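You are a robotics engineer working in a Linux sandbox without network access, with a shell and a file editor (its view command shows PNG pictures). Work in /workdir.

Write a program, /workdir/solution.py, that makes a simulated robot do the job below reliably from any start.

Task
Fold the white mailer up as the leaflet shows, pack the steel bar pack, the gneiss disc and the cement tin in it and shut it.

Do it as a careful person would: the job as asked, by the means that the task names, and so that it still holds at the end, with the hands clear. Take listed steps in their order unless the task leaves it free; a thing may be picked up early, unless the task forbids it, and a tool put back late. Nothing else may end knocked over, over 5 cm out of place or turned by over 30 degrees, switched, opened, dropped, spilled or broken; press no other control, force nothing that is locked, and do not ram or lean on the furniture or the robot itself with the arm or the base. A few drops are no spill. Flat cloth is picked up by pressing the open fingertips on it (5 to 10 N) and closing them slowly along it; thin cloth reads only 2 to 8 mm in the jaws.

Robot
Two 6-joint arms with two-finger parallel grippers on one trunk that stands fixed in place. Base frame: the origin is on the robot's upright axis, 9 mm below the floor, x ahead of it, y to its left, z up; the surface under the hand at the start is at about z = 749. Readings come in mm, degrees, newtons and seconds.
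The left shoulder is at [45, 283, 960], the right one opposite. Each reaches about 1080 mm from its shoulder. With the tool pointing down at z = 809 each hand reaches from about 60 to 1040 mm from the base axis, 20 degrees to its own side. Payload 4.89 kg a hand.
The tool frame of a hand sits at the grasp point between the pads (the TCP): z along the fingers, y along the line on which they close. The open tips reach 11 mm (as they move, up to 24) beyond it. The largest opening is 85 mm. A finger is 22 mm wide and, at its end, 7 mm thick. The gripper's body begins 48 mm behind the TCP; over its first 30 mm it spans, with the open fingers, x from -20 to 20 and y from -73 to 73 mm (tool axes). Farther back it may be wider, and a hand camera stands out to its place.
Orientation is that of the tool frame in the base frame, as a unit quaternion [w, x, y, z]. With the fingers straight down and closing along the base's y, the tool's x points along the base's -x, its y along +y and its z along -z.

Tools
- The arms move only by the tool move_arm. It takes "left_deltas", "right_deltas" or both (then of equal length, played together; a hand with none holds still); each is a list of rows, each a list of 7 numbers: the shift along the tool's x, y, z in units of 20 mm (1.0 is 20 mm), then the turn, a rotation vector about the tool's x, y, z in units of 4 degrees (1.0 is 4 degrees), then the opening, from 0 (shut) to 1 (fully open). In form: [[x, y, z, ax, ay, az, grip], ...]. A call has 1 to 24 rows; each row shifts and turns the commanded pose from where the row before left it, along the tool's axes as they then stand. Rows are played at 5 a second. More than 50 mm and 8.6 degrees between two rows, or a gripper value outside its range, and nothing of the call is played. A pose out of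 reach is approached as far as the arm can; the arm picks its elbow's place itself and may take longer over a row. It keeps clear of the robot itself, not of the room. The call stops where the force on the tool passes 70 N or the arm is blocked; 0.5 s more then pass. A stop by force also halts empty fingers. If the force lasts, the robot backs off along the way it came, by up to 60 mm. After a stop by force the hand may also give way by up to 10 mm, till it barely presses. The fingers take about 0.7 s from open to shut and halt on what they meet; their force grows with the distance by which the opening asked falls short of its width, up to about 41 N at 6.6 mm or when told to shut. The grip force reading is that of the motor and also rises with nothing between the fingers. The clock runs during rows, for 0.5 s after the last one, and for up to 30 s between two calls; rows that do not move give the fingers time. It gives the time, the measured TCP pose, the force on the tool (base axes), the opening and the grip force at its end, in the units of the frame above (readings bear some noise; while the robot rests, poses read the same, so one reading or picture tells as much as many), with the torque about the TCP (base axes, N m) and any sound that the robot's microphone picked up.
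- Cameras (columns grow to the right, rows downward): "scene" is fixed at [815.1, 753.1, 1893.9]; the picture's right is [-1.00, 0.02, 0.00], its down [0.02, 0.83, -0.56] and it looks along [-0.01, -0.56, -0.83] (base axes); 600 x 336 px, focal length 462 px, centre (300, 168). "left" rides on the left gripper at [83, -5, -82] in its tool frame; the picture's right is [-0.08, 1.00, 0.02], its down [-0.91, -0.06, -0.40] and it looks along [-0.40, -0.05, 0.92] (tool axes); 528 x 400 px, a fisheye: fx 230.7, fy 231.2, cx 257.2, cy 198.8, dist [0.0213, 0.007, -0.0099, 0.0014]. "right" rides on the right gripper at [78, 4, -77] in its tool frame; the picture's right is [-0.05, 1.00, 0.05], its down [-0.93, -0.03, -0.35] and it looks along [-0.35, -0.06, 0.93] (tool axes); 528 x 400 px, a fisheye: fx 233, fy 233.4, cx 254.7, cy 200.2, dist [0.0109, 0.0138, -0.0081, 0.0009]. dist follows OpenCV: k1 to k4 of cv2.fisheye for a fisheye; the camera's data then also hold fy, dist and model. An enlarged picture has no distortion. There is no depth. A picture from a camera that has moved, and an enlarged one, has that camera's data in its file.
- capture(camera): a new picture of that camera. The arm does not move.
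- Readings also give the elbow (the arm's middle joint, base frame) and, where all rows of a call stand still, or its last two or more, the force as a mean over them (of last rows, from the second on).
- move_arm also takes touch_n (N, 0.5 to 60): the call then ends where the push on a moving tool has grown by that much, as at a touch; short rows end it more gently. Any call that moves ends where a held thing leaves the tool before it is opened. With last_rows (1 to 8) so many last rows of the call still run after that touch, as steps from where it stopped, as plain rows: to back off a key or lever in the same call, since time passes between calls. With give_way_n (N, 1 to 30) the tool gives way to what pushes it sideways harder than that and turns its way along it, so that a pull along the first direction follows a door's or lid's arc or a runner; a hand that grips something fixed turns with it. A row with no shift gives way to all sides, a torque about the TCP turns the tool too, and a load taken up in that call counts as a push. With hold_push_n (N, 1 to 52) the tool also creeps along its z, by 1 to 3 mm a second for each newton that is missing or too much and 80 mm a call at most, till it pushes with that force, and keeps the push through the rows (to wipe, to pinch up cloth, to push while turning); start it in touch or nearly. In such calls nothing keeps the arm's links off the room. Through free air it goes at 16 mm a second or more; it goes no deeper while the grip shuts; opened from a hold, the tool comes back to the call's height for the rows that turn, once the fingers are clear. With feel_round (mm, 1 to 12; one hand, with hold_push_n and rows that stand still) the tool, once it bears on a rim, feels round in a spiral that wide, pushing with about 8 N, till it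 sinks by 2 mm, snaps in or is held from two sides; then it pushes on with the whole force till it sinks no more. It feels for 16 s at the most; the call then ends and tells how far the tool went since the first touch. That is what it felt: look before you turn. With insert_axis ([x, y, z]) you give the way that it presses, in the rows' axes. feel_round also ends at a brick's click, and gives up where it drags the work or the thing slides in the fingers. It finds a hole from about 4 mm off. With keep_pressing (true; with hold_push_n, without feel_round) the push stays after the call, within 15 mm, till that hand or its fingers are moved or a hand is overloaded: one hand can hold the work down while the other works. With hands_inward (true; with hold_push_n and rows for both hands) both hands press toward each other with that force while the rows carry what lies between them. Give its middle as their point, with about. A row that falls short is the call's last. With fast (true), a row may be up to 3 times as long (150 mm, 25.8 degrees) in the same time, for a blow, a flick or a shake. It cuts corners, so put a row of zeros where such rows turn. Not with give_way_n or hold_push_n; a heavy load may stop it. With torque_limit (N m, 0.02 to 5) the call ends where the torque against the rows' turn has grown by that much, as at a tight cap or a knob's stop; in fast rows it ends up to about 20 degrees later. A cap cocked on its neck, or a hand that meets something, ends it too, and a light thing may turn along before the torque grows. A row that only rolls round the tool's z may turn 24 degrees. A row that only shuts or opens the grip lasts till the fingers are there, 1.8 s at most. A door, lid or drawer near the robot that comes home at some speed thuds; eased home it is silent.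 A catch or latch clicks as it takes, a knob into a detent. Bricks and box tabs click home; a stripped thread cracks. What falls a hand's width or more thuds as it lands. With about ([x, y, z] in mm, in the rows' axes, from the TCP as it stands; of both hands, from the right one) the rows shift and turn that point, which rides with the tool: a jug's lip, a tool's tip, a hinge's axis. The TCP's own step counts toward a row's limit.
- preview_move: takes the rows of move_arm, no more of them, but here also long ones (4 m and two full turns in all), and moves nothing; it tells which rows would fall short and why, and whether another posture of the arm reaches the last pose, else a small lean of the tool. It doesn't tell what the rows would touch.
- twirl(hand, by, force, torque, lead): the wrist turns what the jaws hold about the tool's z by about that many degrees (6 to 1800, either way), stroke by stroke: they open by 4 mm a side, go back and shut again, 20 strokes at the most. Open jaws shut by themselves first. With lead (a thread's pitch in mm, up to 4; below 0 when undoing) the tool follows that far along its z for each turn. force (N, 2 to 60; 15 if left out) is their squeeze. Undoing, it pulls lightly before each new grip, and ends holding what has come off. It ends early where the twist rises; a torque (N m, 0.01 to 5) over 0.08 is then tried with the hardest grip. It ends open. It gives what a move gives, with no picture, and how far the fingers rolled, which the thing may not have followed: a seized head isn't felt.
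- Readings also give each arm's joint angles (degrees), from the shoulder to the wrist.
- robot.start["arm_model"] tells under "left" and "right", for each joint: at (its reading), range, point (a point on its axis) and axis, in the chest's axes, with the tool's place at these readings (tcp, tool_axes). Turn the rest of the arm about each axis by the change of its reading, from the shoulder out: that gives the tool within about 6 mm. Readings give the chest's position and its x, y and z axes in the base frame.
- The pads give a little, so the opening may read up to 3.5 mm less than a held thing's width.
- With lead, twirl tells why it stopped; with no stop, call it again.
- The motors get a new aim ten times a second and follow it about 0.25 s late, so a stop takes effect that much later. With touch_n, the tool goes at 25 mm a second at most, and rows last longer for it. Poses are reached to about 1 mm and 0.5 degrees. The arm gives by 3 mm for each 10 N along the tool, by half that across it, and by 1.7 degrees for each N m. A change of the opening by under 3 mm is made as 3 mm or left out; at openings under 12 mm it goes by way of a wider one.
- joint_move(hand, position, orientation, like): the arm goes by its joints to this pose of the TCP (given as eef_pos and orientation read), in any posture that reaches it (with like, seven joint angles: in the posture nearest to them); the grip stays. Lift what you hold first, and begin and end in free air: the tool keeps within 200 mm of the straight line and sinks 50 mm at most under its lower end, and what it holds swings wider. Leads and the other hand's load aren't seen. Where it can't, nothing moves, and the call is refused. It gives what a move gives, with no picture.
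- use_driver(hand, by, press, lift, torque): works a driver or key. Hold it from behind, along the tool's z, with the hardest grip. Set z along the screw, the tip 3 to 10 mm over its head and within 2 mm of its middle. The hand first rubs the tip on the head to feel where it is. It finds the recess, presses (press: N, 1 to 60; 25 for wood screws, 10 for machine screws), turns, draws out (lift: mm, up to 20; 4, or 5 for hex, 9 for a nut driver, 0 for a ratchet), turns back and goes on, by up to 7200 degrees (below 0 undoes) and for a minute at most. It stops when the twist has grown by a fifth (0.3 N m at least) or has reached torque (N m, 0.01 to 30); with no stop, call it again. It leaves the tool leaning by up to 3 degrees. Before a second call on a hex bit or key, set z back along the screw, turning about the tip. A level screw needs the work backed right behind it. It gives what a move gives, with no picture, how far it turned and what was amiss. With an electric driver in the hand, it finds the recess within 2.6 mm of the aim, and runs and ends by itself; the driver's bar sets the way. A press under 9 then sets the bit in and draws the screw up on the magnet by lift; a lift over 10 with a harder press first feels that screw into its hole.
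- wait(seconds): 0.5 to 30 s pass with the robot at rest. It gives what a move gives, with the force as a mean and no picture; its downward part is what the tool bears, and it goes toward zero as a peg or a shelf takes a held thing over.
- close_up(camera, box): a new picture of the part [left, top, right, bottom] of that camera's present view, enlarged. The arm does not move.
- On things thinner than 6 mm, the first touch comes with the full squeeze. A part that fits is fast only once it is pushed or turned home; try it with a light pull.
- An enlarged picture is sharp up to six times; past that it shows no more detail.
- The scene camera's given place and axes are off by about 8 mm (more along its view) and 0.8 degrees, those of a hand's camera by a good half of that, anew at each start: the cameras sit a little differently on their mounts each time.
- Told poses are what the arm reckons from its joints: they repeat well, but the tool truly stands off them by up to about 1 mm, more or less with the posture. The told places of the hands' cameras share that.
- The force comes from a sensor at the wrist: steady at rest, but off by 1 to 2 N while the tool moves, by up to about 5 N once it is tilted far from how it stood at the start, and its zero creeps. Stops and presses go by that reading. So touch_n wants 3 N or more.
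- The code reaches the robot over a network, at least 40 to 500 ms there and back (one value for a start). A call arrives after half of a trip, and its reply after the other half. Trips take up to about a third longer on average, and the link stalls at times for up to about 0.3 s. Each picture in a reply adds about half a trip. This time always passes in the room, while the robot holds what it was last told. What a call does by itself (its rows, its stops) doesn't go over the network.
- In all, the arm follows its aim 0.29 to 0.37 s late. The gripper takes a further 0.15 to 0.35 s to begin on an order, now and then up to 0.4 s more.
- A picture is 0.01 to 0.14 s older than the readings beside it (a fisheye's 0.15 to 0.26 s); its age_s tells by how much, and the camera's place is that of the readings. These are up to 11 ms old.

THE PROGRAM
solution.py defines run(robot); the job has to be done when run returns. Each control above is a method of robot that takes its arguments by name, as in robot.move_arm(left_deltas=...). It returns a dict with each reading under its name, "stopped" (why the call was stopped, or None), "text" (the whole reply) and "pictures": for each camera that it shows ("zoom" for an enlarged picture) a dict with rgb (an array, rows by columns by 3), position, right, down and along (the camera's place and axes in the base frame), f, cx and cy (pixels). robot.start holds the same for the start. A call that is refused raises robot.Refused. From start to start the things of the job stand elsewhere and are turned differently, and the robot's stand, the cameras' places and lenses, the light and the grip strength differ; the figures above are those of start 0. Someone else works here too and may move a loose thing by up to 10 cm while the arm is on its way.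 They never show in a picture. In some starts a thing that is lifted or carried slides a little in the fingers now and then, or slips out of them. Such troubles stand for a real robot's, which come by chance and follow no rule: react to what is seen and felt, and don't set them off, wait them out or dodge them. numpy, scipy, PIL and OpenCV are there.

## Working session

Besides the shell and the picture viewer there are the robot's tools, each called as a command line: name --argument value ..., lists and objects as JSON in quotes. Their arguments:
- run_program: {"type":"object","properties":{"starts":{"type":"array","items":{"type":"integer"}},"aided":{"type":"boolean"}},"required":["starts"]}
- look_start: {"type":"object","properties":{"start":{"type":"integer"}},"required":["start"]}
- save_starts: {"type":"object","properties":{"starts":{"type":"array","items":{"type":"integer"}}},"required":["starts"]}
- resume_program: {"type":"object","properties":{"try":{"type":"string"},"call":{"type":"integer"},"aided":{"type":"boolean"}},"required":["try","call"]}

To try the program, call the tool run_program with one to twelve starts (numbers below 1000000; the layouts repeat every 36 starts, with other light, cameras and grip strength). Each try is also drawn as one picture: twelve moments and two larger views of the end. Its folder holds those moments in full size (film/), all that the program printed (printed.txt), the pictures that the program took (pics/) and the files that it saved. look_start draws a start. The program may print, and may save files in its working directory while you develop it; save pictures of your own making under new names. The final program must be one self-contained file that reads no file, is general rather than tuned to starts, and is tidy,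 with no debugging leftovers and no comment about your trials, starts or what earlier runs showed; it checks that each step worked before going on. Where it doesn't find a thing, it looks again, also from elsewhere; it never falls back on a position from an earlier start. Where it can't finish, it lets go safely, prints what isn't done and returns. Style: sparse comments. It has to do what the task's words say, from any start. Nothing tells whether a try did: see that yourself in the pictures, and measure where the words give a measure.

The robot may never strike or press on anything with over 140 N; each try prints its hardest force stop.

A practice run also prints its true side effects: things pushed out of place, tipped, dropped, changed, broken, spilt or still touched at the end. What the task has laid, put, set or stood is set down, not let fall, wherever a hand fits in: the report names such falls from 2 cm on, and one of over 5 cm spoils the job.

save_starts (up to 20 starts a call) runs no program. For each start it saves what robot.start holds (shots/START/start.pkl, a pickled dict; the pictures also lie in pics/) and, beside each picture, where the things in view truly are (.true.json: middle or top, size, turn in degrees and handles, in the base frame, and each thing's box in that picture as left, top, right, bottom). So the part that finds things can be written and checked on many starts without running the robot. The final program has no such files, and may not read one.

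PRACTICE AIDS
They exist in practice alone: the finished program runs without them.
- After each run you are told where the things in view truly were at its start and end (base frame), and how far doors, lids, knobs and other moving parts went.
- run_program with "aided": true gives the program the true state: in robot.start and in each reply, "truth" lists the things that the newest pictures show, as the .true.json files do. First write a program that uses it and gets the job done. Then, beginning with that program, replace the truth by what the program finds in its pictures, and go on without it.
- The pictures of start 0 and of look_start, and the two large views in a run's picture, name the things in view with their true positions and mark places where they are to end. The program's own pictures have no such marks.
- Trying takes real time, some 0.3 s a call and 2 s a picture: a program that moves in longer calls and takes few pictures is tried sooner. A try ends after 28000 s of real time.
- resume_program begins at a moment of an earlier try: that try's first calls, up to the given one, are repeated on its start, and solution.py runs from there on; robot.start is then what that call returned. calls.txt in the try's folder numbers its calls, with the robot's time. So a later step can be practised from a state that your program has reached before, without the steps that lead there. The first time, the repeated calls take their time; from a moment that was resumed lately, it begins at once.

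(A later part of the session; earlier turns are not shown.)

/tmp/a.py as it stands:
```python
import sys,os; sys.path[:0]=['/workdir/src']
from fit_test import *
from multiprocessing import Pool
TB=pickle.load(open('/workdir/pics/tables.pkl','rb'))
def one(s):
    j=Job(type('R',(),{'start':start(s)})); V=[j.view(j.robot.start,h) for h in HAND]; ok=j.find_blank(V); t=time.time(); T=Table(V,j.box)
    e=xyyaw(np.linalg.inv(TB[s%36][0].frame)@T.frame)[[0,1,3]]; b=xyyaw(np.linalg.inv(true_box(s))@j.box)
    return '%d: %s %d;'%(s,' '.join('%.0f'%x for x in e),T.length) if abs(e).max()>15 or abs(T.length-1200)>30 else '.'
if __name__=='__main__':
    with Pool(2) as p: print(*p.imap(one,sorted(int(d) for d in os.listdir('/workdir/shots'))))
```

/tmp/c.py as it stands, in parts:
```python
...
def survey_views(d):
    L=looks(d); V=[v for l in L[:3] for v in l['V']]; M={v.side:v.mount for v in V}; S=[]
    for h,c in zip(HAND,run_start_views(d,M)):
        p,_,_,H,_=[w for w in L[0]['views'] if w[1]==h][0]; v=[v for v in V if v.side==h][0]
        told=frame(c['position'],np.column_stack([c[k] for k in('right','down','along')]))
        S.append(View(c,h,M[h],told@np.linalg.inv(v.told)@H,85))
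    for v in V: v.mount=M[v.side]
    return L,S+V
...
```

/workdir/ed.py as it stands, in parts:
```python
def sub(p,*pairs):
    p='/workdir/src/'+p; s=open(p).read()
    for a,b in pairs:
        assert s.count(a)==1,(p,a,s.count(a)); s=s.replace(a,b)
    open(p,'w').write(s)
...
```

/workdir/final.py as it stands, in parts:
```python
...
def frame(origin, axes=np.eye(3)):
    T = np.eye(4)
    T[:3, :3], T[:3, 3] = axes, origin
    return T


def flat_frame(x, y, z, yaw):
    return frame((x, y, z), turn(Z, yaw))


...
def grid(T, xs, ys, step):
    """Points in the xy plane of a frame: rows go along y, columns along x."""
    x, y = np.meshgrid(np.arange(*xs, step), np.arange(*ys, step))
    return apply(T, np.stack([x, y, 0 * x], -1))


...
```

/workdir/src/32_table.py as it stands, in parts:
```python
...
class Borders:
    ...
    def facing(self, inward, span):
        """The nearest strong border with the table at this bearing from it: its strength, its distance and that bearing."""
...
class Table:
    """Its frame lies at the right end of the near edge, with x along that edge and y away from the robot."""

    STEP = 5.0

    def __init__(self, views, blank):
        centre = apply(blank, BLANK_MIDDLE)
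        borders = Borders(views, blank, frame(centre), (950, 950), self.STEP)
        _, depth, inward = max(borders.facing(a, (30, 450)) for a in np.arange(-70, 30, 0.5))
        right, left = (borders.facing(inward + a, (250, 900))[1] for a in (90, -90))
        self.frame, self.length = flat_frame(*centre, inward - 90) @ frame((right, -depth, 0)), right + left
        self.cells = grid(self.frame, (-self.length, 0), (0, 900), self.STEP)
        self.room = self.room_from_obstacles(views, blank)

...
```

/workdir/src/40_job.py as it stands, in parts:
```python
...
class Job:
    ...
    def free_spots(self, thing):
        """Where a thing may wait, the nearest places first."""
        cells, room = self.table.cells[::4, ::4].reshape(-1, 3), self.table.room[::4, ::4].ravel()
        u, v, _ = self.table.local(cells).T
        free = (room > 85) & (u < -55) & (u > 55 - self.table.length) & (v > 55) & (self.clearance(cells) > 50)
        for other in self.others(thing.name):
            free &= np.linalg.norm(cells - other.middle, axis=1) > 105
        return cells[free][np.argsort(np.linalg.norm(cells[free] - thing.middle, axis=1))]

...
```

```bash
cd /workdir && cat src/60_pack.py src/70_lid.py src/80_run.py src/dev.py src/exp_full.py
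```

```text
    # ------------------------------------------------------------ packing

    def berth(self, thing):
        """Where in the tray a thing goes, clear of the wings, the flap and the fingers that bring the next."""
        half = thing.width / 2
        if thing.name == PACK:
            return vec(half - 80, 4)
        if thing.name == DISC:
            return vec(80 - half, -21)
        pack, disc = self.things[PACK], self.things[DISC]
        (x, y), apart = self.local(disc.middle)[:2], disc.width / 2 + half + 2
        least = self.local(pack.middle)[0] + pack.width / 2 + 18 + half
        most = x - np.sqrt(max(apart ** 2 - (28 - y) ** 2, 0))
        return vec(np.clip((least + most) / 2, 12, 28), 28)

    def in_tray(self, thing):
        return not self.flat and (abs(self.local(thing.middle)[:2]) < (SIDE_X, HALF_DEPTH)).all()

    def look_in(self, thing):
        """Looks down into the tray with the left hand. Tells whether the thing lies in it."""
        self.travel({-1: self.at((-30, 0, 130), (0, -5)), 1: self.aside(1)}, FULL_OPENING)
        view, = self.look(-1)
        self.locate([view], [self.angles])
        place = find_in_tray(thing, view, self.box, self.others(thing.name))
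        if place is not None:
            thing.place = place
        self.trace("looked in")
        self.trace_thing(thing)
        return place is not None

    def shove(self, thing, goal):
        """Pushes a thing along the tray's floor with the left hand's shut fingers, while the right hand holds the mailer."""
        start = self.local(thing.middle)[:2]
        way = unit(goal - start)
        if thing.name == PACK:
            way, goal = vec(np.sign(way[0]), 0), vec(goal[0], start[1])

        def pusher(middle, gap, z):
            return self.box @ tray_pose(*middle - way * (thing.width / 2 + 13 + gap), z, wrap(2 * bearing(way)) / 2)
        self.pinch_flap(1)
        self.go(-1, pusher(start, 3, 85), pusher(start, 3, 30), opening=0)
        touched = self.go(-1, pusher(start, 3, 9), touch_n=8)
        self.trace("down")
        # In a narrow gap only the slim ends of the fingers get in.
        height = self.local(self.arms.tip(-1))[2] + 1.5 if touched else 9
        if height < CARD + THING_HEIGHT - 2:
            self.go(-1, pusher(start, 3, height), pusher(goal, 0, height), speed=50)
            self.trace("pushed")
        self.go(-1, self.nudged(-1, *-4 * way, 0), self.nudged(-1, *-4 * way, 75))
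        self.leave_flap(1)

    def stow(self, thing):
        """Shoves a thing that lies in the tray to its berth. Gives False if it is not in the tray."""
        for leeway in (3, 4, 6, 9):
            if not self.look_in(thing):
                return False
            off = (self.local(thing.middle)[:2] - self.berth(thing)) / {PACK: (1, 4), DISC: (1, 1), TIN: (15, 15)}[thing.name]
            if np.linalg.norm(off) < leeway:
                return True
            self.shove(thing, self.berth(thing))
        return self.look_in(thing)

    def put_in(self, thing, side):
        x, y = (side * 27, 4) if thing.name == PACK else (27, -19) if thing.name == DISC else self.berth(thing)

        def over(x, y, z):
            return self.box @ flat_frame(x, y, z, -90) @ thing.grasp(0, PACKING_LEAN)
        self.go(side, *self.way_to(side, over(side * 250, -10, 30)), over(side * 175, -10, 78), over(x, -10, 78), over(x, y, 55))
        self.set_down(side, over(x, y, CARD), 8)
        thing.place = self.box @ flat_frame(x, y, CARD, -90)
        self.go(side, over(x, y, 30), speed=100)
        self.go(side, self.box @ tray_pose(side * 25, -10, 100), *[self.aside(1)] * (side > 0))

    def pack(self, name):
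        for _ in range(10):
            thing, side = self.things[name], self.side_of(self.things[name].middle)
            try:
                if self.in_tray(thing):
                    if self.stow(thing):
                        return self.inspect()
                    raise Failed(f"the {name} is not in the tray")
                self.fetch()
                grasps = self.grasps(thing, [side], [PACKING_LEAN])
                if not grasps:
                    self.park(name)
                elif self.pick(name, *grasps[0]):
                    self.put_in(self.things[name], side)
            except Failed as error:
                log("!! failed:", error)
                self.recover(name)
        raise Failed(f"the {name} could not be packed")

    # ------------------------------------------------------------ the lid

    def above(self, side):
        return self.at((side * 200, -10, 260), (side * 20, -5), outward(side))

    def pinch_flap(self, side, back=90):
        pose = self.box @ flap_pose(side, 0, self.angles["back"] + 0.7 * self.angles["lid"])
        self.go(side, self.above(side), pose @ frame(-55 * Z), pose, opening=45)
        self.go(side, pose, opening=16, rest=2)
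        self.pinch(side, self.box @ flap_pose(side, 0, back))
        self.trace("flap held")

    def leave_flap(self, side):
        self.arms.grip(side, 40)
        self.go(side, self.arms.aim[side] @ frame(-55 * Z), self.above(side))

    def fold_wing(self, side):
        def sweep(angle, r=42):
            return self.box @ wing_pose(side, angle, r)
        farthest = 164 if self.angles["wing", side] < 45 else 176
        self.pinch_flap(-side)
        self.go(side, frame(60 * Z) @ sweep(20, 110), sweep(-14, 85), sweep(-22), opening=0)
        self.go(side, *map(sweep, np.linspace(-10, farthest, 12)), speed=90)
        self.trace("wing")
        self.arms.wait(6)
        self.go(side, sweep(140), sweep(100), sweep(70, 55), sweep(50, 110))
        self.leave_flap(-side)

    def hold_rim(self):
        """The left hand presses on the left wall with spread fingers, so that the tray neither slides nor turns."""
        def fingers(x, z):
            return self.at((-x, 0, z), (-20, 0), outward(-1), FULL_OPENING, (-4, 0))
        self.go(-1, fingers(165, 106), fingers(105, 78), fingers(105, 69), opening=FULL_OPENING)
        self.arms.press(-1, 25)
        self.trace("rim held")

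    def leave_rim(self):
        self.arms.let_up(-1)
        self.go(-1, self.nudged(-1, -60, 0, 30))

    def fold_flap(self):
        self.pinch_flap(1)
        self.hold_rim()
        self.go(1, *[self.box @ flap_pose(1, a) for a in np.linspace(10, 88, 8)])
        self.trace("flap")
        self.arms.wait(4)
        self.go(1, *[self.box @ flap_pose(1, a) for a in (75, 62, 50)])
        self.leave_flap(1)
        self.leave_rim()

    def crease_lid(self):
        """Bends the lid down once with the flap outside, after which it stays half shut."""
        def push(angle, gap=0):
            return self.box @ lid_pose(angle, gap)
        self.hold_rim()
        self.go(1, self.at((190, 100, 215), (10, 5), 0), frame(25 * Z) @ push(0, 25), push(0, 10), opening=0)
        self.go(1, push(10), push(25), speed=80)
        if self.go(1, push(35), push(45), push(55), touch_n=8):
            raise Failed("a wing has caught on the rim")
        self.go(1, push(65), push(75), push(84), speed=80)
        self.trace("lid 84")
        self.arms.wait(4)
        self.go(1, push(70), push(55), push(40), frame(35 * Z) @ push(40), self.above(1))
        self.leave_rim()

    def shut_lid(self):
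        """Curls the flap in behind the front wall with one finger, and presses the lid home with the other."""
        def rear_finger(y, z):
            return self.at((15, y, z), (0, 0), 0, STRADDLE, (0, -STRADDLE / 2))
        self.hold_rim()
        tucked = self.angles["lid"] > 70
        if tucked:
            self.go(1, self.above(1), rear_finger(0, 130), opening=STRADDLE)
        else:
            start = self.box @ tuck_pose(self.angles["lid"] - 2, self.angles["flap"], 49)
            self.go(1, self.above(1), frame(45 * Z) @ start, opening=STRADDLE)
            self.go(1, start, speed=100)
            self.trace("straddle")
            for stage in ((56, 66, 49), (55, 82, 48), (53, 98, 47), (53, 116, 46), (62, 116, 43), (68, 111, 39)):
                self.go(1, self.box @ tuck_pose(*stage), speed=40)
                self.trace("tuck %d %d" % stage[:2])
        self.go(1, rear_finger(0, 74), speed=40)
        self.trace("over")
        self.go(1, rear_finger(-35, 69), speed=40)
        self.trace("near")
        self.go(1, rear_finger(-40, 54), speed=10, touch_n=15 if tucked else 7)
        self.trace("home")
        self.arms.wait(5)
        self.go(1, self.nudged(1, 0, 0, 100))
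        self.leave_rim()

    # ------------------------------------------------------------ checking and recovering

    def locate(self, views, shapes, creases=None):
        """Fits the likeliest shape to the views; with creases, also their angles and those of all loose panels."""
        edges, fits = [Edges(view) for view in views], []
        for shape in shapes:
            loose = ["lid", "flap"] if shape["inner", -1] > 45 else carried_by("front") + carried_by("back")
            ranges = {} if creases is None else {name: shape[name] + vec(-12, 13) for name in loose} | dict.fromkeys(creases, (-12, 121))
            near, far = (fit_mailer(edges, T, shape, ranges) for T in (self.box, search_mailer(views, self.box, shape)))
            fits.append(far if far[0] > near[0] + 0.03 else near)
            log("   fits %.2f %.2f" % (near[0], far[0]), {n: round(float(fits[-1][2][n])) for n in ranges})
        fit, box, angles = max(fits, key=lambda found: found[0])
        if fit > LEAST_FIT:
            self.box, self.angles = box, angles
        return fit > LEAST_FIT

    def inspect(self, creases=(), *other_shapes):
        """Withdraws the hands, and finds the mailer's place and these creases' angles."""
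        for stand in (self.aside, self.lookout):
            self.travel({side: stand(side) for side in HAND}, 0)
            if self.locate(self.look(), [*other_shapes, self.angles], creases):
                self.trace("inspected")
                return
        raise Failed("the mailer was lost from sight")

    def fetch(self):
        """Brings the mailer back if it has been moved, by its front wall or, before that is up, by its flap."""
        place = self.tray_place() if self.angles["outer", -1] > 45 else self.work_place()
        by_front = self.angles["front"] > 60
        if self.away_from(place) < (25 if by_front else 14) or self.angles["flap"] > 20:
            return
        log("!! fetch")
        if self.flat:
            return self.place_blank()
        held = {side: pinch_pose(side) if by_front else flap_pose(side, 0, self.angles["back"]) for side in HAND}
        side = max(HAND, key=lambda s: joint_room(s, np.array([self.box, place]) @ held[s]).min())
        self.pinch_front(side) if by_front else self.pinch_flap(side, self.angles["back"])
        self.box = place
        self.go(side, self.arms.shifted(side, 4 * Z), frame(4 * Z) @ place @ held[side], place @ held[side], speed=60)
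        self.leave_front(side) if by_front else self.leave_flap(side)
        self.inspect()

    def back_off(self):
        """Sets down or lets go of whatever the hands hold, and draws them back."""
        arms = self.arms
        for side in sorted(HAND, key=lambda s: s == arms.pressing):
            with contextlib.suppress(Failed):
                if arms.pressing == side:
                    arms.let_up(side)
                if arms.carrier == side:
                    arms.carrier = None
                    if arms.grip(side, 0) > 30:
                        self.go(side, arms.shifted(side, (self.box[2, 3] - arms.tip(side)[2]) * Z), touch_n=8)
                if arms.opening[side] < arms.width(side) - 1.5:
                    arms.grip(side, min(arms.width(side) + 14, FULL_OPENING))
                if arms.tip(side)[2] < arms.low + 160:
                    self.go(side, arms.aim[side] @ frame(-85 * Z), speed=80)

    def fold(self, action, creases, least, usual, others=()):
        """Repeats an action until the creases are seen to stay bent. The others reach the usual angle along with them."""
        trouble = "the card did not stay folded"
        for _ in range(3):
            try:
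                self.fetch()
                action()
            except Failed as error:
                log("!! failed:", error)
                trouble = error
                self.back_off()
            self.inspect(creases, self.angles | dict.fromkeys([*creases, *others], usual))
            if all(self.angles[name] >= least for name in creases):
                return
            log("!! not folded")
        raise Failed(trouble)

    def steps(self):
        def fold(*args):
            return partial(self.fold, *args)
        yield "finding the mailer and the things", self.survey
        yield "laying the blank at the table's edge", self.place_blank
        yield "raising the back wall", fold(self.raise_back, ["back"], 70, 82)
        yield "raising the front wall", fold(self.raise_front, ["front"], 70, 85)
        for s in (-1, 1):
            yield f"folding the {HAND[s]} ears in", fold(partial(self.fold_ears, s), [("front ear", s), ("back ear", s)], 78, 91)
        for s in (-1, 1):
            square = ["front", "back"] + [(name, s) for name in ("front ear", "back ear", "top", "inner")]
            yield f"rolling the {HAND[s]} wall over", fold(partial(self.roll_side, s), [("outer", s)], 82, 90, square)
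            yield "pressing its tabs home", partial(self.tamp, *{s, -1})
        for name in (PACK, DISC, TIN):
            yield f"packing the {name}", partial(self.pack, name)
        for s in HAND:
            yield f"folding the {HAND[s]} wing", fold(partial(self.fold_wing, s), [("wing", s)], 89, 95)
        yield "folding the flap", fold(self.fold_flap, ["flap"], 38, 49)
        yield "creasing the lid", fold(self.crease_lid, ["lid"], 38, 49)
        yield "shutting the lid", fold(self.shut_lid, ["lid"], 86, 90, ["flap"])


def run(robot):
    job = Job(robot)
    steps = list(job.steps())
    for number, (_, step) in enumerate(steps):
        try:
            step()
        except (Failed, robot.Refused) as error:
            job.back_off()
            print(f"Stopped: {error}. Not done:", "; ".join(name for name, _ in steps[number:]))
            return
    print("The mailer is folded, packed and shut.")


import time, traceback
np.set_printoptions(precision=1,suppress=True,linewidth=220)
LOG=open('log.txt','w')
def log(*a): print(*a,file=LOG,flush=True)
class Spy:
    def __init__(s,robot):
        s.r=robot; s.start=robot.start; s.Refused=robot.Refused; s.T={}; s.n=0; s.see(robot.start); globals()['AIDED']=bool(s.T)
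    def see(s,r):
        t=r.get('truth') or []
        if isinstance(t,dict): t=t['things']
        s.live=[k['name'].replace('white mailer ','') for k in t]
        s.T.update(zip(s.live,t))
    def __getattr__(s,n):
        def f(**k):
            r=getattr(s.r,n)(**k); s.n+=1; s.see(r)
            for l in r['text'].splitlines():
                if n in('move_arm','wait') and not l.startswith(('left_','right_','chest','clock')) and 'joints allow' not in l and 'stops so far' not in l: log('      >>',s.n,'touch' if 'as was asked' in l else l[:220])
            return r
        return f
    def box(s):
        m=s.T['white mailer']; o=vec(*m['centre'][:2],m['foot_top_z'][0]); yaw=m['yaw']
        return flat_frame(*o,yaw)
    def angles(s):
        return ' '.join('%s=%.0f'%(''.join(w[0] for w in n.split()),s.T[n]['now']) for n in sorted(s.live) if abs(s.T[n].get('now',0))>=1 and (not ONLY or any(o in n for o in ONLY)))
def zoombox(cam,p,hw):
    d=p-cam['position']; z=d@cam['along']; u=cam['cx']+cam['f']*(d@cam['right'])/z; v=cam['cy']+cam['f']*(d@cam['down'])/z; w=cam['f']*hw/z
    return [max(0,int(u-w*1.78)),max(0,int(v-w)),min(600,int(u+w*1.78)),min(336,int(v+w))]
def trace(self,tag,pic=0):
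    a=self.arms; r=a.robot
    if pic and PICS:
        if not hasattr(self,'_cam'): self._cam=r.capture(camera='scene')['pictures']['scene']
        r.close_up(camera='scene',box=zoombox(self._cam,apply(self.box,(0,0,60)),150))
        if WATCH: r.capture(camera=WATCH)
    b=np.linalg.inv(self.box)@r.box() if AIDED else np.eye(4)
    log('%3d %5.1f %-10s'%(r.n,a.reading['clock'],tag),*['%s%s e%.0f w%.0f F%s'%(HAND[h][0],self.local(a.tip(h)).round().astype(int),np.linalg.norm((a.pose(h)-a.aim[h])[:3,3]),a.width(h),(self.box[:3,:3].T@a.force(h)).round().astype(int)) for h in(-1,1)],
        'box',np.r_[b[:2,3],bearing(b[:3,0]),r.T['white mailer']['tilt'] if AIDED else 0].round().astype(int),r.angles())
Job.trace=trace
def trace_thing(self,t):
    k=self.arms.robot.T.get(t.name)
    if k: log('   thing',t.name,'err',(t.middle[:2]-k['centre'][:2]),'size',vec(t.length,t.width),vec(*k['size']),'yaw err %.0f'%(wrap(2*(bearing(t.place[:3,0])-k['yaw']))/2) if t.name==PACK else '')
Job.trace_thing=trace_thing
WATCH=None
PICS=True
def true_thing(r,n,z):
    t=r.T[n]; return Thing(n,flat_frame(*t['centre'][:2],z,t['yaw']),*t['size'][:2])
_rows=Arms.rows
def rows(self,paths,speed):
    o=_rows(self,paths,speed)
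    for s,p in o.items():
        m=joint_room(s,np.array(p)).min()
        if m<0: log('      !! room',HAND[s],round(m))
    return o
Arms.rows=rows
_ctr=Arms.come_to_rest
def ctr(self):
    old=dict(self.aim); _ctr(self)
    for h in HAND:
        d=np.linalg.inv(old[h])@self.pose(h); a=np.linalg.norm(Rotation.from_matrix(d[:3,:3]).as_rotvec(degrees=True))
        if np.linalg.norm(d[:3,3])>1.8 or a>.5: log('      ~~ drift',HAND[h],d[:3,3],'%.2f'%a)
Arms.come_to_rest=ctr
ONLY=()
import pickle, sys
LOOKS=open('looks.pkl','wb')
_look=Job.look
def look(self,*sides,tag=None):
    V=_look(self,*sides); r=self.arms.robot; a=self.arms
    if AIDED: self._cam=r.capture(camera='scene')['pictures']['scene']
    tag=tag or sys._getframe(1).f_code.co_name
    pickle.dump(dict(tag=tag,n=r.n,box=self.box,T=dict(r.T),live=r.live,views=[({**v.lens,'rgb':cv2.imencode('.png',v.lens['rgb'])[1]},v.side,v.mount.copy(),a.pose(v.side),a.width(v.side)) for v in V]),LOOKS); LOOKS.flush()
    return V
Job.look=look
def save_state(self,tag):
    log('== state',tag,'call',self.arms.robot.n)
    pickle.dump(dict(box=self.box,mounts=self.mounts,table=self.table.__dict__,station=self.station,more=dict(shift=self.shift),things={n:t.__dict__ for n,t in self.things.items()},opening=self.arms.opening,aim=self.arms.aim,angles=getattr(self,'angles',{})),open(f'state_{tag}.pkl','wb'))
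Job.save_state=save_state
def resumed(robot):
    import base64,zlib
    r=Spy(robot); j=Job(r); s=pickle.loads(zlib.decompress(base64.b64decode(STATE)))
    j.box,j.mounts,j.station=s['box'],s['mounts'],s['station']; j.angles.update(s['angles']); j.arms.low=j.box[2,3]+85
    j.table=Table.__new__(Table); j.table.__dict__.update(s['table']); t=j.table
    t.cells=grid(t.frame,(-t.length,0),(0,900),t.STEP); t.room=t.room.astype(float)*4
    for n,d in s['things'].items():
        j.things[n]=Thing.__new__(Thing); j.things[n].__dict__.update(d)
    j.__dict__.update(s.get('more',{}))
    for h in HAND:
        if j.arms.width(h)<5: j.arms.opening[h]=0
    j._cam=r.capture(camera='scene')['pictures']['scene']; globals()['AIDED']=bool(r.T)
    return r,j
def play(j,first=0,last=99):
    r=j.arms.robot
    try:
        for k,(n,f) in list(enumerate(j.steps()))[first:last]:
            log('--',k,n); f(); j.save_state(k+1)
            if k==0:
                log('station',j.station,'shift',j.shift[:2,3],round(bearing(j.shift[:3,0])))
                if AIDED: log('z err %.1f'%(j.box[2,3]-r.box()[2,3]))
                for t in j.things.values(): j.trace_thing(t)
        j.trace('end',1); print('done')
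    except Exception as e:
        log(traceback.format_exc()); j.trace('error',1); print('FAILED',n,e)
        if isinstance(e,Failed): j.back_off()
def run(robot):
    play(Job(Spy(robot)))
```

```bash
cd /workdir && cat src/34_shape.py src/39_poses.py src/50_fold.py src/38_slide.py
```

```text
# ---------------------------------------------------------------- the half-folded mailer

LEAST_FIT = 0.35


def rim_of(outline, heights, spacing=6.0):
    """Points round an outline at these heights, each with the direction of the rim there."""
    samples = []
    for a, b in zip(np.array(outline), np.roll(outline, -1, 0)):
        count = max(round(np.linalg.norm(b - a) / spacing), 1)
        samples += [(*(a + (b - a) * (i + 0.5) / count), z, *unit(b - a), 0) for i in range(count) for z in heights]
    return np.reshape(samples, (-1, 2, 3))


def on_crease(name, points):
    _, crease, axis, outline = PANELS[name]
    near = [cv2.pointPolygonTest(np.float32(outline), tuple(p[:2]), True) > -1 for p in points]
    return near & (abs((points - vec(*crease, 0)) @ np.cross(axis, Z)) < 1)


RIMS = {name: rim_of(panel[3], (0, CARD)) for name, panel in PANELS.items()}
CREASES = {name: {other: on_crease(other, rim[:, 0]) for other, panel in PANELS.items() if panel[0] and name in (other, panel[0])}
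           for name, rim in RIMS.items()}
PANEL_MASKS = {name: cv2.fillPoly(np.zeros((1300, 1300), np.uint8), [np.int32(np.round(np.multiply(panel[3], 2))) + 650], 1) > 0
               for name, panel in PANELS.items()}


def carried_by(name):
    """A panel and all those that hang on it."""
    return [name] + [below for child, panel in PANELS.items() if panel[0] == name for below in carried_by(child)]


def rims_in_sight(eye, angles, names):
    """The cut edges and bent creases of these panels that no panel hides from a point in the box frame."""
    frames, rims = panel_frames(angles), []
    for name in names:
        flat = np.any([points & (abs(angles[other]) < 25) for other, points in CREASES[name].items()], axis=0)
        rims.append(RIMS[name][~flat] @ frames[name][:3, :3].T + [frames[name][:3, 3], 0 * Z])
    rims = np.concatenate(rims)
    for name, mask in PANEL_MASKS.items():
        unfold = np.linalg.inv(frames[name])
        points = apply(unfold, rims[:, 0])
        rays = unit(apply(unfold, eye) - points)
        way = (vec(0, CARD)[:, None] - points[:, 2]) / (rays[:, 2] + 1e-9)
        at = np.int32(np.clip(2 * (points + way[..., None] * rays) + 650.5, 0, 1299))
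        rims = rims[~((way > 1) & mask[at[..., 1], at[..., 0]]).any(0)]
    return rims


def places_around(T, xs, ys, yaws):
    shifts = np.array([frame((x, y, 0)) for x in xs for y in ys])
    return (T @ shifts[:, None] @ np.array([flat_frame(0, 0, 0, yaw) for yaw in yaws])).reshape(-1, 4, 4)


class Edges:
    """The edges that a view shows, blurred by so many pixels."""

    def __init__(self, view, blur=0.9):
        layers = (blurred(brightness(view.rgb), blur), 3 * blurred(greenness(view.rgb), blur + 0.5))
        self.view, self.slopes = view, np.float32(np.stack([np.gradient(layer, axis=axis) for axis in (1, 0) for layer in layers], -1) * blur)

    def evidence(self, places, rims):
        """For rims laid in each place: above 0 at each point where an edge runs along them, NaN where unseen."""
        points, ways = (rims[:, k] @ places[:, :3, :3].transpose(0, 2, 1) for k in (0, 1))
        points += places[:, None, :3, 3]
        at = self.view.pixels(points)
        dx, dy = np.moveaxis(unit(self.view.pixels(points + ways) - at + 1e-9), -1, 0)[..., None]
        slope = cv2.remap(self.slopes, np.float32(at), None, cv2.INTER_LINEAR, borderValue=(np.nan,) * 4)
        across, along = (np.linalg.norm(slope[..., :2] * a + slope[..., 2:] * b, axis=-1) for a, b in ((dy, -dx), (dx, dy)))
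        return np.log1p(np.minimum(across / (along + 0.015), 12)) - 0.8

    def of_mailer(self, places, angles, names=PANELS, stride=1):
        eye = apply(np.linalg.inv(places[len(places) // 2]), self.view.pose()[:3, 3])
        rims = rims_in_sight(eye, angles, names)[::stride]
        return self.evidence(places, rims) if len(rims) else np.zeros((len(places), 0))


def support(edges, *args, **kwargs):
    return sum(np.nansum(e.of_mailer(*args, **kwargs), -1) for e in edges)


def fit_mailer(edges, T, angles, ranges):
    """The box frame and those crease angles that have a range, fitted to the edges; first how well they fit."""
    expected, angles = angles, dict(angles)

    def merit(name, angle):
        score = support(edges, T[None], {**angles, name: angle}, carried_by(name))[0]
        return max(score, score * 2) if abs(angle - expected[name]) < 16 else score
    for reaches in ((8, 4, 2), (2, 1)):
        for steps in (np.linspace(-reach, reach, 5) for reach in reaches):
            places = places_around(T, steps, steps, steps / 2)
            T = places[support(edges, places, angles).argmax()]
        for name in (name for name in PANELS if name in ranges):
            trials = np.arange(*ranges[name], 3) if reaches[0] > 2 else angles[name] + np.arange(-3, 4)
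            angles[name] = max(trials, key=partial(merit, name))
    evidence = np.concatenate([e.of_mailer(T[None], angles)[0] for e in edges])
    return np.nansum(evidence) / max(np.isfinite(evidence).sum(), len(evidence) / 2), T, angles


def search_mailer(views, T, angles):
    """Where, far and wide around a frame, the mailer with these crease angles fits best."""
    edges, steps = [Edges(view, 2.5) for view in views], np.arange(-126, 127, 7)
    turned = [places_around(T, steps, steps, [yaw]) for yaw in range(-45, 46, 5)]
    scores = [support(edges, places, angles, stride=7) for places in turned]
    return np.concatenate(turned)[np.argmax(scores)]


def find_in_tray(thing, view, box, others):
    """The thing's place in the tray, or None. The grey disc is told from the card by the round edge of its top."""
    floor = box @ frame(CARD * Z)
    if thing.name != DISC:
        found = find_thing(thing.name, [view], grid(floor, (-150, 151), (-120, 121), 3.0), others)
        inside = found and (abs(apply(np.linalg.inv(box), found.middle)[:2]) < (85, 50)).all()
        return found.place if inside else None
    rim = rim_of([thing.width / 2 * vec(cos(a), sin(a)) for a in range(0, 360, 8)], [THING_HEIGHT])
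    places = places_around(floor, *(np.arange(thing.width / 2 - wall, wall - thing.width / 2) for wall in (96, 61)), [-90])
    for other in others:
        places = places[np.linalg.norm(places[:, :3, 3] - other.middle, axis=1) > 40]
    scores = np.nansum(Edges(view, 1.2).evidence(places, rim), -1) / len(rim)
    log("   in tray", round(scores.max(), 2))
    return places[scores.argmax()] if scores.max() > 0.18 else None


# ---------------------------------------------------------------- hand poses in the box frame

PACKING_LEAN = 15
STRADDLE = 70


def outward(side):
    """The bearing that keeps a hand's camera on its own side."""
    return 90 - 90 * side


def back_pose(side, angle, r, x, lean, gap):
    """The shut fingers, a gap under the back wall and lid at r from the wall's crease."""
    point = outside("back", {"back": angle}, x, HALF_DEPTH + r) + gap * vec(0, sin(angle), -cos(angle))
    return mirrored(side, hand_pose(point, lean, np.interp(angle, (20, 80), (25, 0))))


def floor_pose(z):
    """The open fingers on the floor, with the hand low enough for the lid to swing over it."""
    return hand_pose((0, -36, z), (0, -50), opening=FULL_OPENING, corner=(11, 0))


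def prop_pose(angle):
    """The right hand's shut fingers behind the top of the flap, with the back wall at that angle."""
    return hand_pose(outside("back", {"back": angle}, 50, END_Y - 18), (25, 0.6 * (90 - angle)), 0, corner=(0, 13))


def front_pose(side, angle, r):
    """The shut fingers under the front wall, r from its crease: first their back, later their tips."""
    point = outside("front", {"front": angle}, side * 40, -HALF_DEPTH - r)
    lean = (side * 12, np.interp(angle, (70, 120), (-22, -30)))
    thickness, depth = np.interp(angle, (100, 125), (13, PAD)), np.interp(angle, (60, 75, 100, 125), (20, 6, 6, 0))
    return hand_pose(point, lean, outward(side), corner=(0, -side * thickness)) @ frame(depth * Z)


def ear_pose(side, end, angle, r):
    """The shut fingers behind an ear. At the back the hand starts out leaning, to pass under the lid's wing."""
    x = EAR_X + r * cos(angle) + 13 * sin(angle)
    y = HALF_DEPTH + 2 - r * sin(angle) + 13 * cos(angle)
    ducked = np.interp(angle, (20, 100), (1, 0)) * (end > 0)
    lean = (side * (20 + 15 * ducked), -8 * (end > 0) - 10 * ducked)
    return hand_pose((side * x, end * y + 8 * ducked, 20), lean, side * 60 * ducked - 90)


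def side_pose(side, angle, r):
    """The back of the shut fingers under the edge of a side panel."""
    point = outside(("outer", side), {("outer", side): angle}, side * (SIDE_X + r), 0)
    lean = side * vec(np.interp(angle, (20, 80), (30, 15)), np.interp(angle, (20, 80), (14, 0)))
    return hand_pose(point, lean, corner=(0, side * 13)) @ frame(25 * Z)


def wing_pose(side, angle, r):
    gap = np.interp(angle, (120, 170), (14, 9))
    tip = (side * (WING_X + r * cos(angle) + gap * sin(angle)), HALF_DEPTH - r * sin(angle) + gap * cos(angle), 140)
    lean = (side * np.interp(angle, (0, 90, 170), (20, 28, 20)), np.interp(angle, (100, 160), (-10, -35)))
    return hand_pose(tip, lean, outward(side))


def flap_pose(side, angle=0, back=90):
    """The fingers on both faces of the flap, with the lid in line with the back wall."""
    upright = hand_pose((side * 40, HALF_DEPTH, 214), (side * 25, 0), outward(side))
    return panel_frames({"back": back, "flap": angle})["flap"] @ np.linalg.inv(panel_frames({"back": 90})["flap"]) @ upright


def pinch_pose(side, y=-HALF_DEPTH, z=41):
    """The fingers on both faces of the front wall."""
    return hand_pose((side * 50, y, z), (side * 25, 0), outward(side))


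def tray_pose(x, y, z, spin=0):
    """The shut fingers in the tray, leaning clear of the lid and the side walls."""
    return hand_pose((x, y, z), (np.interp(x, (-72, -25, 25, 72), (17, 0, 0, -17)), -PACKING_LEAN), spin - 90)


def lid_pose(angle, gap):
    """The right hand's shut fingers, a gap behind the lid."""
    point = outside("lid", {"back": 90, "lid": angle}, 15, LID_Y + 100) + gap * vec(0, cos(angle), sin(angle))
    return hand_pose(point, (10, np.interp(angle, (0, 40), (12, 0))), 0, corner=(0, np.interp(angle, (20, 60), (12, PAD))))


def tuck_pose(lid, flap, r):
    """One of the right hand's open fingers on the flap, r from its crease, and the other on the lid."""
    angles = {"back": 90, "lid": lid, "flap": flap}
    behind = np.sqrt(STRADDLE ** 2 - (r * sin(flap)) ** 2) - r * cos(flap) - CARD
    front, rear = outside("flap", angles, 15, FLAP_Y + r), outside("lid", angles, 15, FLAP_Y - behind)
    return hand_pose(front, (0, -bearing((rear - front)[1:])), 0, STRADDLE, (0, STRADDLE / 2))


def least_room(places, poses):
    return np.min([joint_room(side, places @ pose) for side, pose in poses], axis=0)


def back_room(side, places):
    """The joints' room, with the box frame at these places, if this hand raises the back wall."""
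    return least_room(places, [(side, back_pose(side, 114, 52, 0, (0, 30), 7)), (side, back_pose(side, 16, 230, 110, (53, 16), 25)),
                               (-side, floor_pose(20)), (-side, floor_pose(-6))])


def front_room(side, places):
    knuckle = places @ vec(side * 55 + 20, -208, 0, 1)
    return np.minimum(joint_room(side, places @ front_pose(side, 0, 72)), knuckle[..., 0] - PLATE_X)


def blank_room(places):
    """The joints' least room while the walls and ears are folded."""
    ears = [(s, ear_pose(s, *pose)) for s in HAND for pose in ((1, -28, 88), (-1, -28, 88), (1, 0, 105))]
    return np.min([least_room(places, ears)] + [np.maximum(room(1, places), room(-1, places)) for room in (back_room, front_room)], axis=0)


def tray_gap(places, centres, radii):
    """How far balls stay from the tray, its upright lid and its spread wings, at each of these places."""
    centres = (centres - places[..., None, :3, 3]) @ places[..., :3, :3]
    blocks = (((0, 0, 0), (105, 64, 66)), ((0, 62, 150), (87, 3, 91)), ((0, 62, 124), (145, 3, 56)))
    return np.min([np.linalg.norm(np.maximum(abs(centres - middle) - half, 0), axis=-1) - radii for middle, half in blocks], axis=(0, -1))


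def off_tray(side, box, poses):
    """How far the gripper, its camera and the wrist stay from the tray in these poses."""
    balls = vec((0, 35, 5, 12), (0, -35, 5, 12), (0, 50, -50, 25), (0, -50, -50, 25), (83, 0, -82, 28), (-8, 0, -100, 48), (0, 0, -180, 45))
    gripper = np.array([apply(pose, balls[:, :3]) for pose in poses])
    return min(tray_gap(box, gripper, balls[:, 3]).min(), tray_gap(box, *wrist_balls(side, poses)).min())


def beside_tray(side, box, pose):
    x, y, _ = apply(np.linalg.inv(box), pose[:3, 3])
    return frame(box[:3, :2] @ (side * max(265 - side * x, 0), min(200 - y, 0))) @ pose


def tray_room(places):
    """The arms' least room from the side walls on."""
    poses = [(1, flap_pose(1, 88)), (1, prop_pose(60)), (-1, tray_pose(70, 4, 9))] + [
        (s, pose) for s in HAND for pose in (side_pose(s, 14, 150), wing_pose(s, -14, 85), flap_pose(s) @ frame(-55 * Z), flap_pose(s))]
    return np.minimum(least_room(places, poses), tray_gap(places, *wrist_balls(1, places @ tray_pose(12, 28, 5))))

    # ------------------------------------------------------------ folding the tray

    def raise_back(self):
        """Tips the blank over the table's edge to get a finger under the lid, then bends the back wall over."""
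        arms, side = self.arms, self.hand_for(back_room, 1)

        def finger(*args):
            return self.box @ mirrored(side, hand_pose(*args))

        def push(*args):
            return self.box @ back_pose(side, *args)

        def presser(y, z):
            return self.at((0, y, z), opening=FULL_OPENING, corner=(-11, 0))
        self.go(-side, presser(-110, 90), presser(-110, 15), opening=FULL_OPENING)
        self.go(side, finger((140, 280, 110), (30, 10), 10), finger((110, 286, 43), (53, 16), 22), opening=0)
        self.go(-side, presser(-110, -8), speed=25)
        self.trace("tipped")
        self.go(side, finger((66, 270, 43), (53, 16), 22), speed=100)
        self.trace("under")
        self.go(-side, presser(-108, 30), self.box @ floor_pose(25), self.box @ floor_pose(6), speed=70)
        arms.press(-side, 35)
        self.trace("pressed")
        self.go(side, *[push(a, 203 - a / 6, 68, (42, 20), 30 - a / 4) for a in range(30, 100, 10)],
                push(105, 170, 50, (30, 25), 7), push(114, 110, 25, (15, 25), 7), push(114, 52, 5, (5, 25), 7),
                push(128, 52, 0, (0, 18), 6), push(142, 50, 0, (0, 10), 3), push(152, 48, 0, (0, 5), 3), speed=130)
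        arms.wait(7)
        self.trace("held")
        self.go(side, push(120, 52, 0, (0, 25), 7), finger((10, 100, 70), (5, 32), 0), finger((90, 160, 110), (15, 22), 0),
                finger((240, 150, 170), (15, 10), -45), self.aside(side))
        arms.let_up(-side)
        self.go(-side, self.nudged(-side, -side * 45, 0, 35))

    def hold_floor(self, side, y, lean):
        hold = dict(lean=(side * lean, 0), corner=(0, -side * PAD))
        self.go(side, self.at((side * 72, -3, 110), **hold), *[self.at((side * 35, y, z), **hold) for z in (28, 6)], opening=0)
        self.arms.press(side, 35)

    def leave_floor(self, side):
        self.arms.let_up(side)
        self.go(side, self.nudged(side, side * 30, -5, 70))

    def raise_front(self):
        side = self.hand_for(front_room, -1)

        def push(angle, r=50):
            return self.box @ front_pose(side, angle, r)
        self.hold_floor(-side, 14, 22)
        self.go(side, frame(80 * Z) @ push(0, 74), frame(15 * Z) @ push(0, 74), push(-2, 68), opening=0)
        self.go(side, *[push(a, 61) for a in range(0, 70, 10)], *map(push, np.linspace(75, 150, 8)), speed=90)
        self.arms.wait(6)
        self.trace("held")
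        self.go(side, push(110, 52), push(75, 62), self.at((side * 60, -130, 110), (0, -15), outward(side)), self.aside(side))
        self.leave_floor(-side)

    def fold_ears(self, side):
        """Sweeps the ears well past square, so that they spring back to square."""
        self.hold_floor(-side, 0, 25)
        for end in (-1, 1):
            def sweep(angle, r=42):
                return self.box @ ear_pose(side, end, angle, r)
            self.go(side, frame(70 * Z) @ sweep(0, 105), sweep(-28, 88), opening=0)
            self.go(side, sweep(-35, 50), sweep(0, 47), *map(sweep, np.linspace(18, 163, 9)), speed=90)
            self.trace("ear")
            self.arms.wait(3)
            self.go(side, sweep(110), sweep(75), frame(25 * Z) @ sweep(55, 65), self.at((side * 190, 0, 110), (side * 25, 0)))
        self.leave_floor(-side)

    def pinch(self, side, pose):
        self.go(side, pose, opening=0, rest=4)
        if not 1.5 < self.arms.width(side) < 7:
            raise Failed("the card is not between the fingers")

    def pinch_front(self, side):
        """Takes the front wall between the fingers and sets it upright."""
        self.go(side, self.box @ pinch_pose(side, -70, 110), self.box @ pinch_pose(side, -68), opening=45)
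        self.go(side, self.box @ pinch_pose(side, -66), opening=16, rest=2)
        self.pinch(side, self.box @ pinch_pose(side))
        self.trace("pinched")

    def leave_front(self, side):
        self.arms.grip(side, 40)
        self.go(side, self.nudged(side, side * 30, 0, 70))

    def prop_back(self):
        """Holds the back wall upright with the right hand, so that its ear passes under the left wall's top."""
        start = min(self.angles["back"] - 13, 65)
        self.go(1, self.at((90, -30, 250), (25, 0), 0), frame(45 * Z) @ self.box @ prop_pose(85),
                frame(60 * Z) @ self.box @ prop_pose(start), self.box @ prop_pose(start), opening=0)
        self.go(1, *[self.box @ prop_pose(a) for a in np.linspace(start, 91, 5)], speed=80)
        self.trace("upright")

    def raise_side(self, side):
        """The other hand lifts the mailer by its front wall, for a finger to get under the side's edge."""
        def push(angle, r):
            return self.box @ side_pose(side, angle, r)
        held = pinch_pose(-side)
        self.pinch_front(-side)
        self.box = self.tray_place()
        self.go(-side, self.box @ held, speed=100)
        self.go(-side, self.box @ frame((34 if side < 0 else 20) * Z, turn(Y, -side * 5)) @ held, speed=80)
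        self.trace("lifted")
        self.go(side, self.at((side * 262, 0, 110), (side * 15, 0)), push(14, 150), push(15, 131), opening=0)
        self.go(-side, self.box @ held, speed=80)
        self.trace("lowered")
        self.go(side, *[push(a, 130) for a in range(20, 81, 10)], speed=120)

    def roll_side(self, side):
        """Raises a side wall, and rolls its inner half over with one finger while the other comes down outside it."""
        wide = 52

        def finger(x, z, lean=0):
            return self.at((side * x, 0, z), (-side * lean, -3), opening=wide, corner=(0, side * wide / 2))

        def rolled(angle):
            r, lean = (np.interp(angle, (90, 155), ends) for ends in ((41, 52), (0, 10)))
            angles = {("outer", side): 90, ("top", side): angle / 2, ("inner", side): angle / 2}
            point = outside(("inner", side), angles, side * (INNER_X + r), 0)
            return finger(side * point[0], point[2], lean)
        self.raise_side(side)
        self.arms.grip(side, wide)
        self.go(side, finger(112, 112), finger(88, 108), finger(68, 92), rolled(90), speed=70)
        self.trace("level")
        if side < 0:
            self.leave_front(1)
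            self.prop_back()
        self.go(side, *map(rolled, (105, 120, 135, 148)), speed=60)
        self.go(side, self.at((side * 95, 0, 18), (-side * 10, -3), opening=30), opening=34, rest=2)
        self.trace("near")
        self.latch(side)
        if side < 0:
            self.go(1, self.box @ prop_pose(80), frame(45 * Z) @ self.box @ prop_pose(80), self.above(1))
        else:
            self.leave_front(-1)

    def latch(self, side):
        """Squeezes the doubled wall and rocks the hand inward, which drags the inner wall's tabs down into their slots."""
        arms, upright = self.arms, self.at((side * 100, 0, 20), (0, -3), opening=10)
        arms.heard = ""
        for _ in range(3):
            arms.grip(side, 0)
            self.go(side, upright, speed=5)
            self.trace("righted")
            for lean in (8, 11, 14, 17, 20):
                if arms.heard.count("click") < 2:
                    pad_top = self.at((side * 104, 0, 58), (-side * lean, -3), opening=10, corner=(0, -side * (5 + 18 * sin(lean))))
                    self.go(side, pad_top @ frame(37 * Z), speed=10)
                    self.trace("lean")
            arms.grip(side, arms.width(side) + 5)
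            self.go(side, upright, speed=20)
            if arms.heard.count("click") >= 2:
                break
        arms.grip(side, 60)
        self.go(side, self.at((side * 100, 0, 85), (0, -3)), self.aside(side))

    def tamp(self, *sides):
        """Presses the inner walls fully down, and feels that their tops are level with the rim."""
        for side in sides:
            def finger(z):
                return self.at((side * 100, 0, z), (0, -3))
            self.go(side, finger(100), finger(72), opening=0)
            self.go(side, finger(53), speed=15, touch_n=20)
            self.trace("tamp")
            height = self.local(self.arms.tip(side))[2]
            self.go(side, finger(100), self.aside(side))
            if not HEIGHT - 4 < height < HEIGHT + 5:
                raise Failed("a side wall's tabs are not in their slots")


# ---------------------------------------------------------------- sliding the flat blank

# The inner corners on the blank's right, each as two edges: a point and the outward normal.
NOOKS = {
    "wing": [((115, 121.2), (0.069, 0.998)), ((110, 136), (0.573, -0.819))],
    "front": [((156.3, -80), (1, 0)), ((160, -63), (0, -1))],
    "back": [((156.3, 80), (1, 0)), ((160, 63), (0, 1))],
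    "flap": [((86.5, 260), (1, 0)), ((118, 229.3), (0.329, 0.944))],
}
# A hold is such a corner on either side, or a made-up one on top of the blank.
HOLDS = {(name, s): np.array(edges) * (s, 1) for name, edges in NOOKS.items() for s in HAND}
HOLDS |= {("top", a): vec([(106, 0), (0.7, 0.7)], [(106, 0), (0.7, -0.7)]) @ turn(Z, -a)[:2, :2] + (BLANK_MIDDLE[:2], (0, 0))
          for a in range(0, 360, 45)}
ON_TOP = [(("top", a), ("top", a + 180)) for a in range(0, 180, 45)]
IN_NOOKS = [(("wing", 1), ("wing", -1))] + [(("front", s), (other, -s)) for other in ("wing", "flap", "back") for s in HAND]
FINGERTIP = np.stack(np.meshgrid(np.linspace(-11, 11, 23), np.linspace(-PAD, PAD, 15), (0, -1.5, -3)), -1).reshape(-1, 3)


def seat(side, blank, hold, gap=0):
    """The pose with the shut fingers standing in a hold, a gap from both its edges; None if out of reach."""
    points, normals = np.moveaxis(HOLDS[hold], 1, 0)
    edges, height = (points * normals).sum(1), CARD * (hold[0] == "top")
    out = blank[:3, :2] @ np.linalg.solve(normals, (1, 1))
    for pose in leanings(side, apply(blank, (*np.linalg.solve(normals, edges + 12), 0))):
        tip = (FINGERTIP + tip_length(0) * Z) @ (blank[:3, :3].T @ pose[:3, :3]).T
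        foot = tip[tip[:, 2] <= tip[:, 2].min() + CARD, :2]
        pose[:3, 3] = apply(blank, (*np.linalg.solve(normals, edges - (foot @ normals.T).min(0)), height - tip[:, 2].min()))
        if joint_room(side, np.array([pose, frame(7 * out) @ pose @ frame(-130 * Z)])).min() > 3:
            return frame(gap * out) @ pose
    return None


def apart(first, second):
    """How far the mailer's sides move from one frame to the other."""
    return np.linalg.norm(apply(first - second, [(-150, 0, 0), (150, 0, 0)]), axis=1).max()


def route_between(start, goal):
    """The blank's frames on its way: it is slid to just behind the goal, turned there and slid on."""
    first = np.linalg.inv(goal) @ start
    yaw = bearing(first[:3, 0])
    turning = BLANK_MIDDLE + min(abs(yaw), 35) * Y
    stations = np.array([[*apply(first, BLANK_MIDDLE), yaw], [*turning, yaw], [*turning, 0], [*BLANK_MIDDLE - 2 * Y, 0]])
    steps = [stations[:1]]
    for a, b in zip(stations, stations[1:]):
        steps.append(np.linspace(a, b, int(np.linalg.norm((b - a) * (1, 1, 1, 3)) / 15) + 2)[1:])
    return [goal @ flat_frame(*step) @ frame(-BLANK_MIDDLE) for step in np.concatenate(steps)]


def choose_holds(route, pairs, table):
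    """A hold for each hand, such that both can go farthest along the route, and how far that is."""
    def possible(blank, holds):
        right, left = poses = [seat(side, blank, holds[side]) for side in HAND]
        return all(pose is not None and table.bears(apply(pose, tip_length(0) * Z)) for pose in poses) and left[1, 3] - right[1, 3] > 110
    best = ({}, 0)
    for holds in [dict(zip(HAND, pair[::order])) for pair in pairs for order in (1, -1)]:
        count = next((i for i, blank in enumerate(route) if not possible(blank, holds)), len(route))
        if count > best[1]:
            best = (holds, count)
        if count == len(route):
            break
    return best


def choose_push(blank, goal, pairs):
    """For a blank that only the left hand reaches: a hold from which to push it through its middle, and its way."""
    options = []
    for hold in dict.fromkeys(itertools.chain(*pairs)):
        pose = seat(-1, blank, hold)
        if pose is not None:
            way = unit((apply(blank, BLANK_MIDDLE) - apply(pose, tip_length(0) * Z)) * (1, 1, 0))
            route = [frame(distance * way) @ blank for distance in range(0, 91, 15)]
            if all(seat(-1, step, hold) is not None for step in route):
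                options.append((way @ (apply(goal, BLANK_MIDDLE) - apply(blank, BLANK_MIDDLE)), {-1: hold}, route))
    if not options:
        raise Failed("the blank is out of reach")
    return max(options, key=lambda option: option[0])[1:]
```

```bash
cd /workdir && python3 - <<'E'
import sys; sys.path.insert(0,'/workdir')
from ed import *
sub('32_table.py',
("    STEP = 5.0\n","    STEP, SEARCHED = 5.0, 1180\n"),
("""        right, left = (borders.facing(inward + a, (250, 900))[1] for a in (90, -90))
        self.frame, self.length = flat_frame(*centre, inward - 90) @ frame((right, -depth, 0)), right + left
        self.cells = grid(self.frame, (-self.length, 0), (0, 900), self.STEP)
""","""        _, right, _ = borders.facing(inward + 90, (250, 900))
        self.frame = flat_frame(*centre, inward - 90) @ frame((right, -depth, 0))
        self.cells = grid(self.frame, (-self.SEARCHED, 0), (0, 900), self.STEP)
"""))
sub('40_job.py',("(u > 55 - self.table.length)","(u > 55 - Table.SEARCHED)"))
sub('dev.py',("(-t.length,0)","(-t.SEARCHED,0)"))
E
grep -n "length" src/mock*.py st.py | head; cat st.py
sed -i 's/L=looks(d); V=\[v for l in L\[:3\]/L=[l for l in looks(d) if l["box"] is not None and l["tag"]!="survey"]; V=[v for l in L[:3]/; s/T.length/0/' /tmp/c.py; sed -i 's/ or abs(T.length-1200)>30//; s/T.length/0/' /tmp/a.py; ./build.sh; time python3 /tmp/c.py
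```

```text
src/mock.py:38:    t=j.table; t.length=1200; t.cells=grid(t.frame,(-1200,0),(0,900),5); u,v,_=np.moveaxis(t.local(t.cells),-1,0)
#!/usr/bin/env python3
"""./st.py RUN_start tag : embeds a saved state for resumed()"""
import sys,pickle,base64,zlib,numpy as np
s=pickle.load(open(f'/workdir/runs/{sys.argv[1]}/state_{sys.argv[2]}.pkl','rb')); s['table'].pop('cells'); s['table']['room']=np.uint8(np.minimum(s['table']['room'],200)/4)
open('/workdir/src/state.py','w').write('STATE=%r\n'%base64.b64encode(zlib.compress(pickle.dumps(s))))
0 0 [5 -0.2 -0.2] [5 0.6 -0.1] [5 2.3 -0.0] 0 1 2 [50, 59]
12 0 [-2 -4.6 -0.2] [-2 -0.9 -0.1] [-2 0.6 -0.0] 1 2 1 [76, 52]
2 0 [-0 0.8 0.0] [-0 2.6 0.1] [-0 1.1 0.1] 1 1 1 [85, 43]
27 0 [-5 -1.1 0.4] [-5 -2.1 0.2] 1 1 1 [85]
34 0 [0 2.6 -0.3] [0 1.2 -0.2] [0 0.9 -0.1] 2 2 2 [47, 62]
35 0 [0 -0.1 -0.1] [0 -0.0 -0.3] [-0 -0.5 -0.3] 1 1 1 [78, 35]
6 0 [-0 -2.4 -0.1] [-0 -1.0 -0.2] [-0 -0.4 -0.1] 2 1 1 [64, 55]
7 0 [-0 1.7 -0.1] [-0 2.2 -0.1] [-0 2.0 0.1] 2 1 1 [73, 35]
12 0 [-2 -4.6 -0.1] [-2 -0.9 0.0] [-2 0.6 -0.1] 1 2 0 [76, 53]
2 0 [-0 -0.6 -0.0] [-0 1.3 0.1] [-0 -0.2 0.1] 1 1 1 [85, 44]
27 0 [-0 2.5 0.1] [-0 1.5 -0.1] [-0 1.4 0.1] 1 1 1 [84, 39]
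41 0 [-0 -1.7 -0.2] [-0 -0.6 -0.5] [-0 0.2 0.0] 0 1 2 [60, 53]
53 0 [-0 -4.2 -0.2] [-0 -0.9 -0.3] [-0 2.0 -0.1] 1 3 1 [61, 49]
66 0 [5 -3.7 0.1] [5 0.4 -0.1] [5 1.2 0.1] 1 1 0 [84, 36]
53 0 [-2 -3.7 -0.1] [-2 -0.4 -0.2] [-2 1.5 0.0] 1 3 1 [62, 51]
75 0 [5 -4.4 0.1] [5 -0.2 0.0] [5 0.3 0.0] 1 2 1 [45, 55]
76 0 [0 -1.9 0.2] [0 -0.2 -0.1] [0 1.5 0.0] 1 1 1 [62, 53]
80 0 [0 -1.3 -0.0] [-0 -2.3 -0.5] [-0 1.0 0.1] 1 2 1 [58, 48]
81 0 [-0 -1.5 -0.1] [-0 1.6 0.1] [-0 2.0 -0.0] 1 1 3 [89, 59]
83 0 [0 -0.9 -0.1] [0 0.1 -0.0] [0 -0.6 -0.1] 1 2 1 [60, 54]
85 0 [4 -3.2 0.2] [4 0.1 0.1] 0 2 5 [52]
87 0 [5 -6.0 0.0] [5 -1.5 -0.3] 1 3 2 [56]
88 0 [0 -0.7 0.2] [0 0.5 0.1] [0 1.7 -0.0] 3 1 1 [56, 40]
90 0 [-5 0.7 0.1] [-5 1.6 -0.1] [-5 -1.0 -0.2] 1 1 1 [70, 54]
91 0 [5 -2.1 -0.1] [5 -0.4 0.0] [5 0.8 -0.1] 1 1 4 [61, 60]
real	0m38.804s
user	1m13.961s
sys	0m1.508s
```

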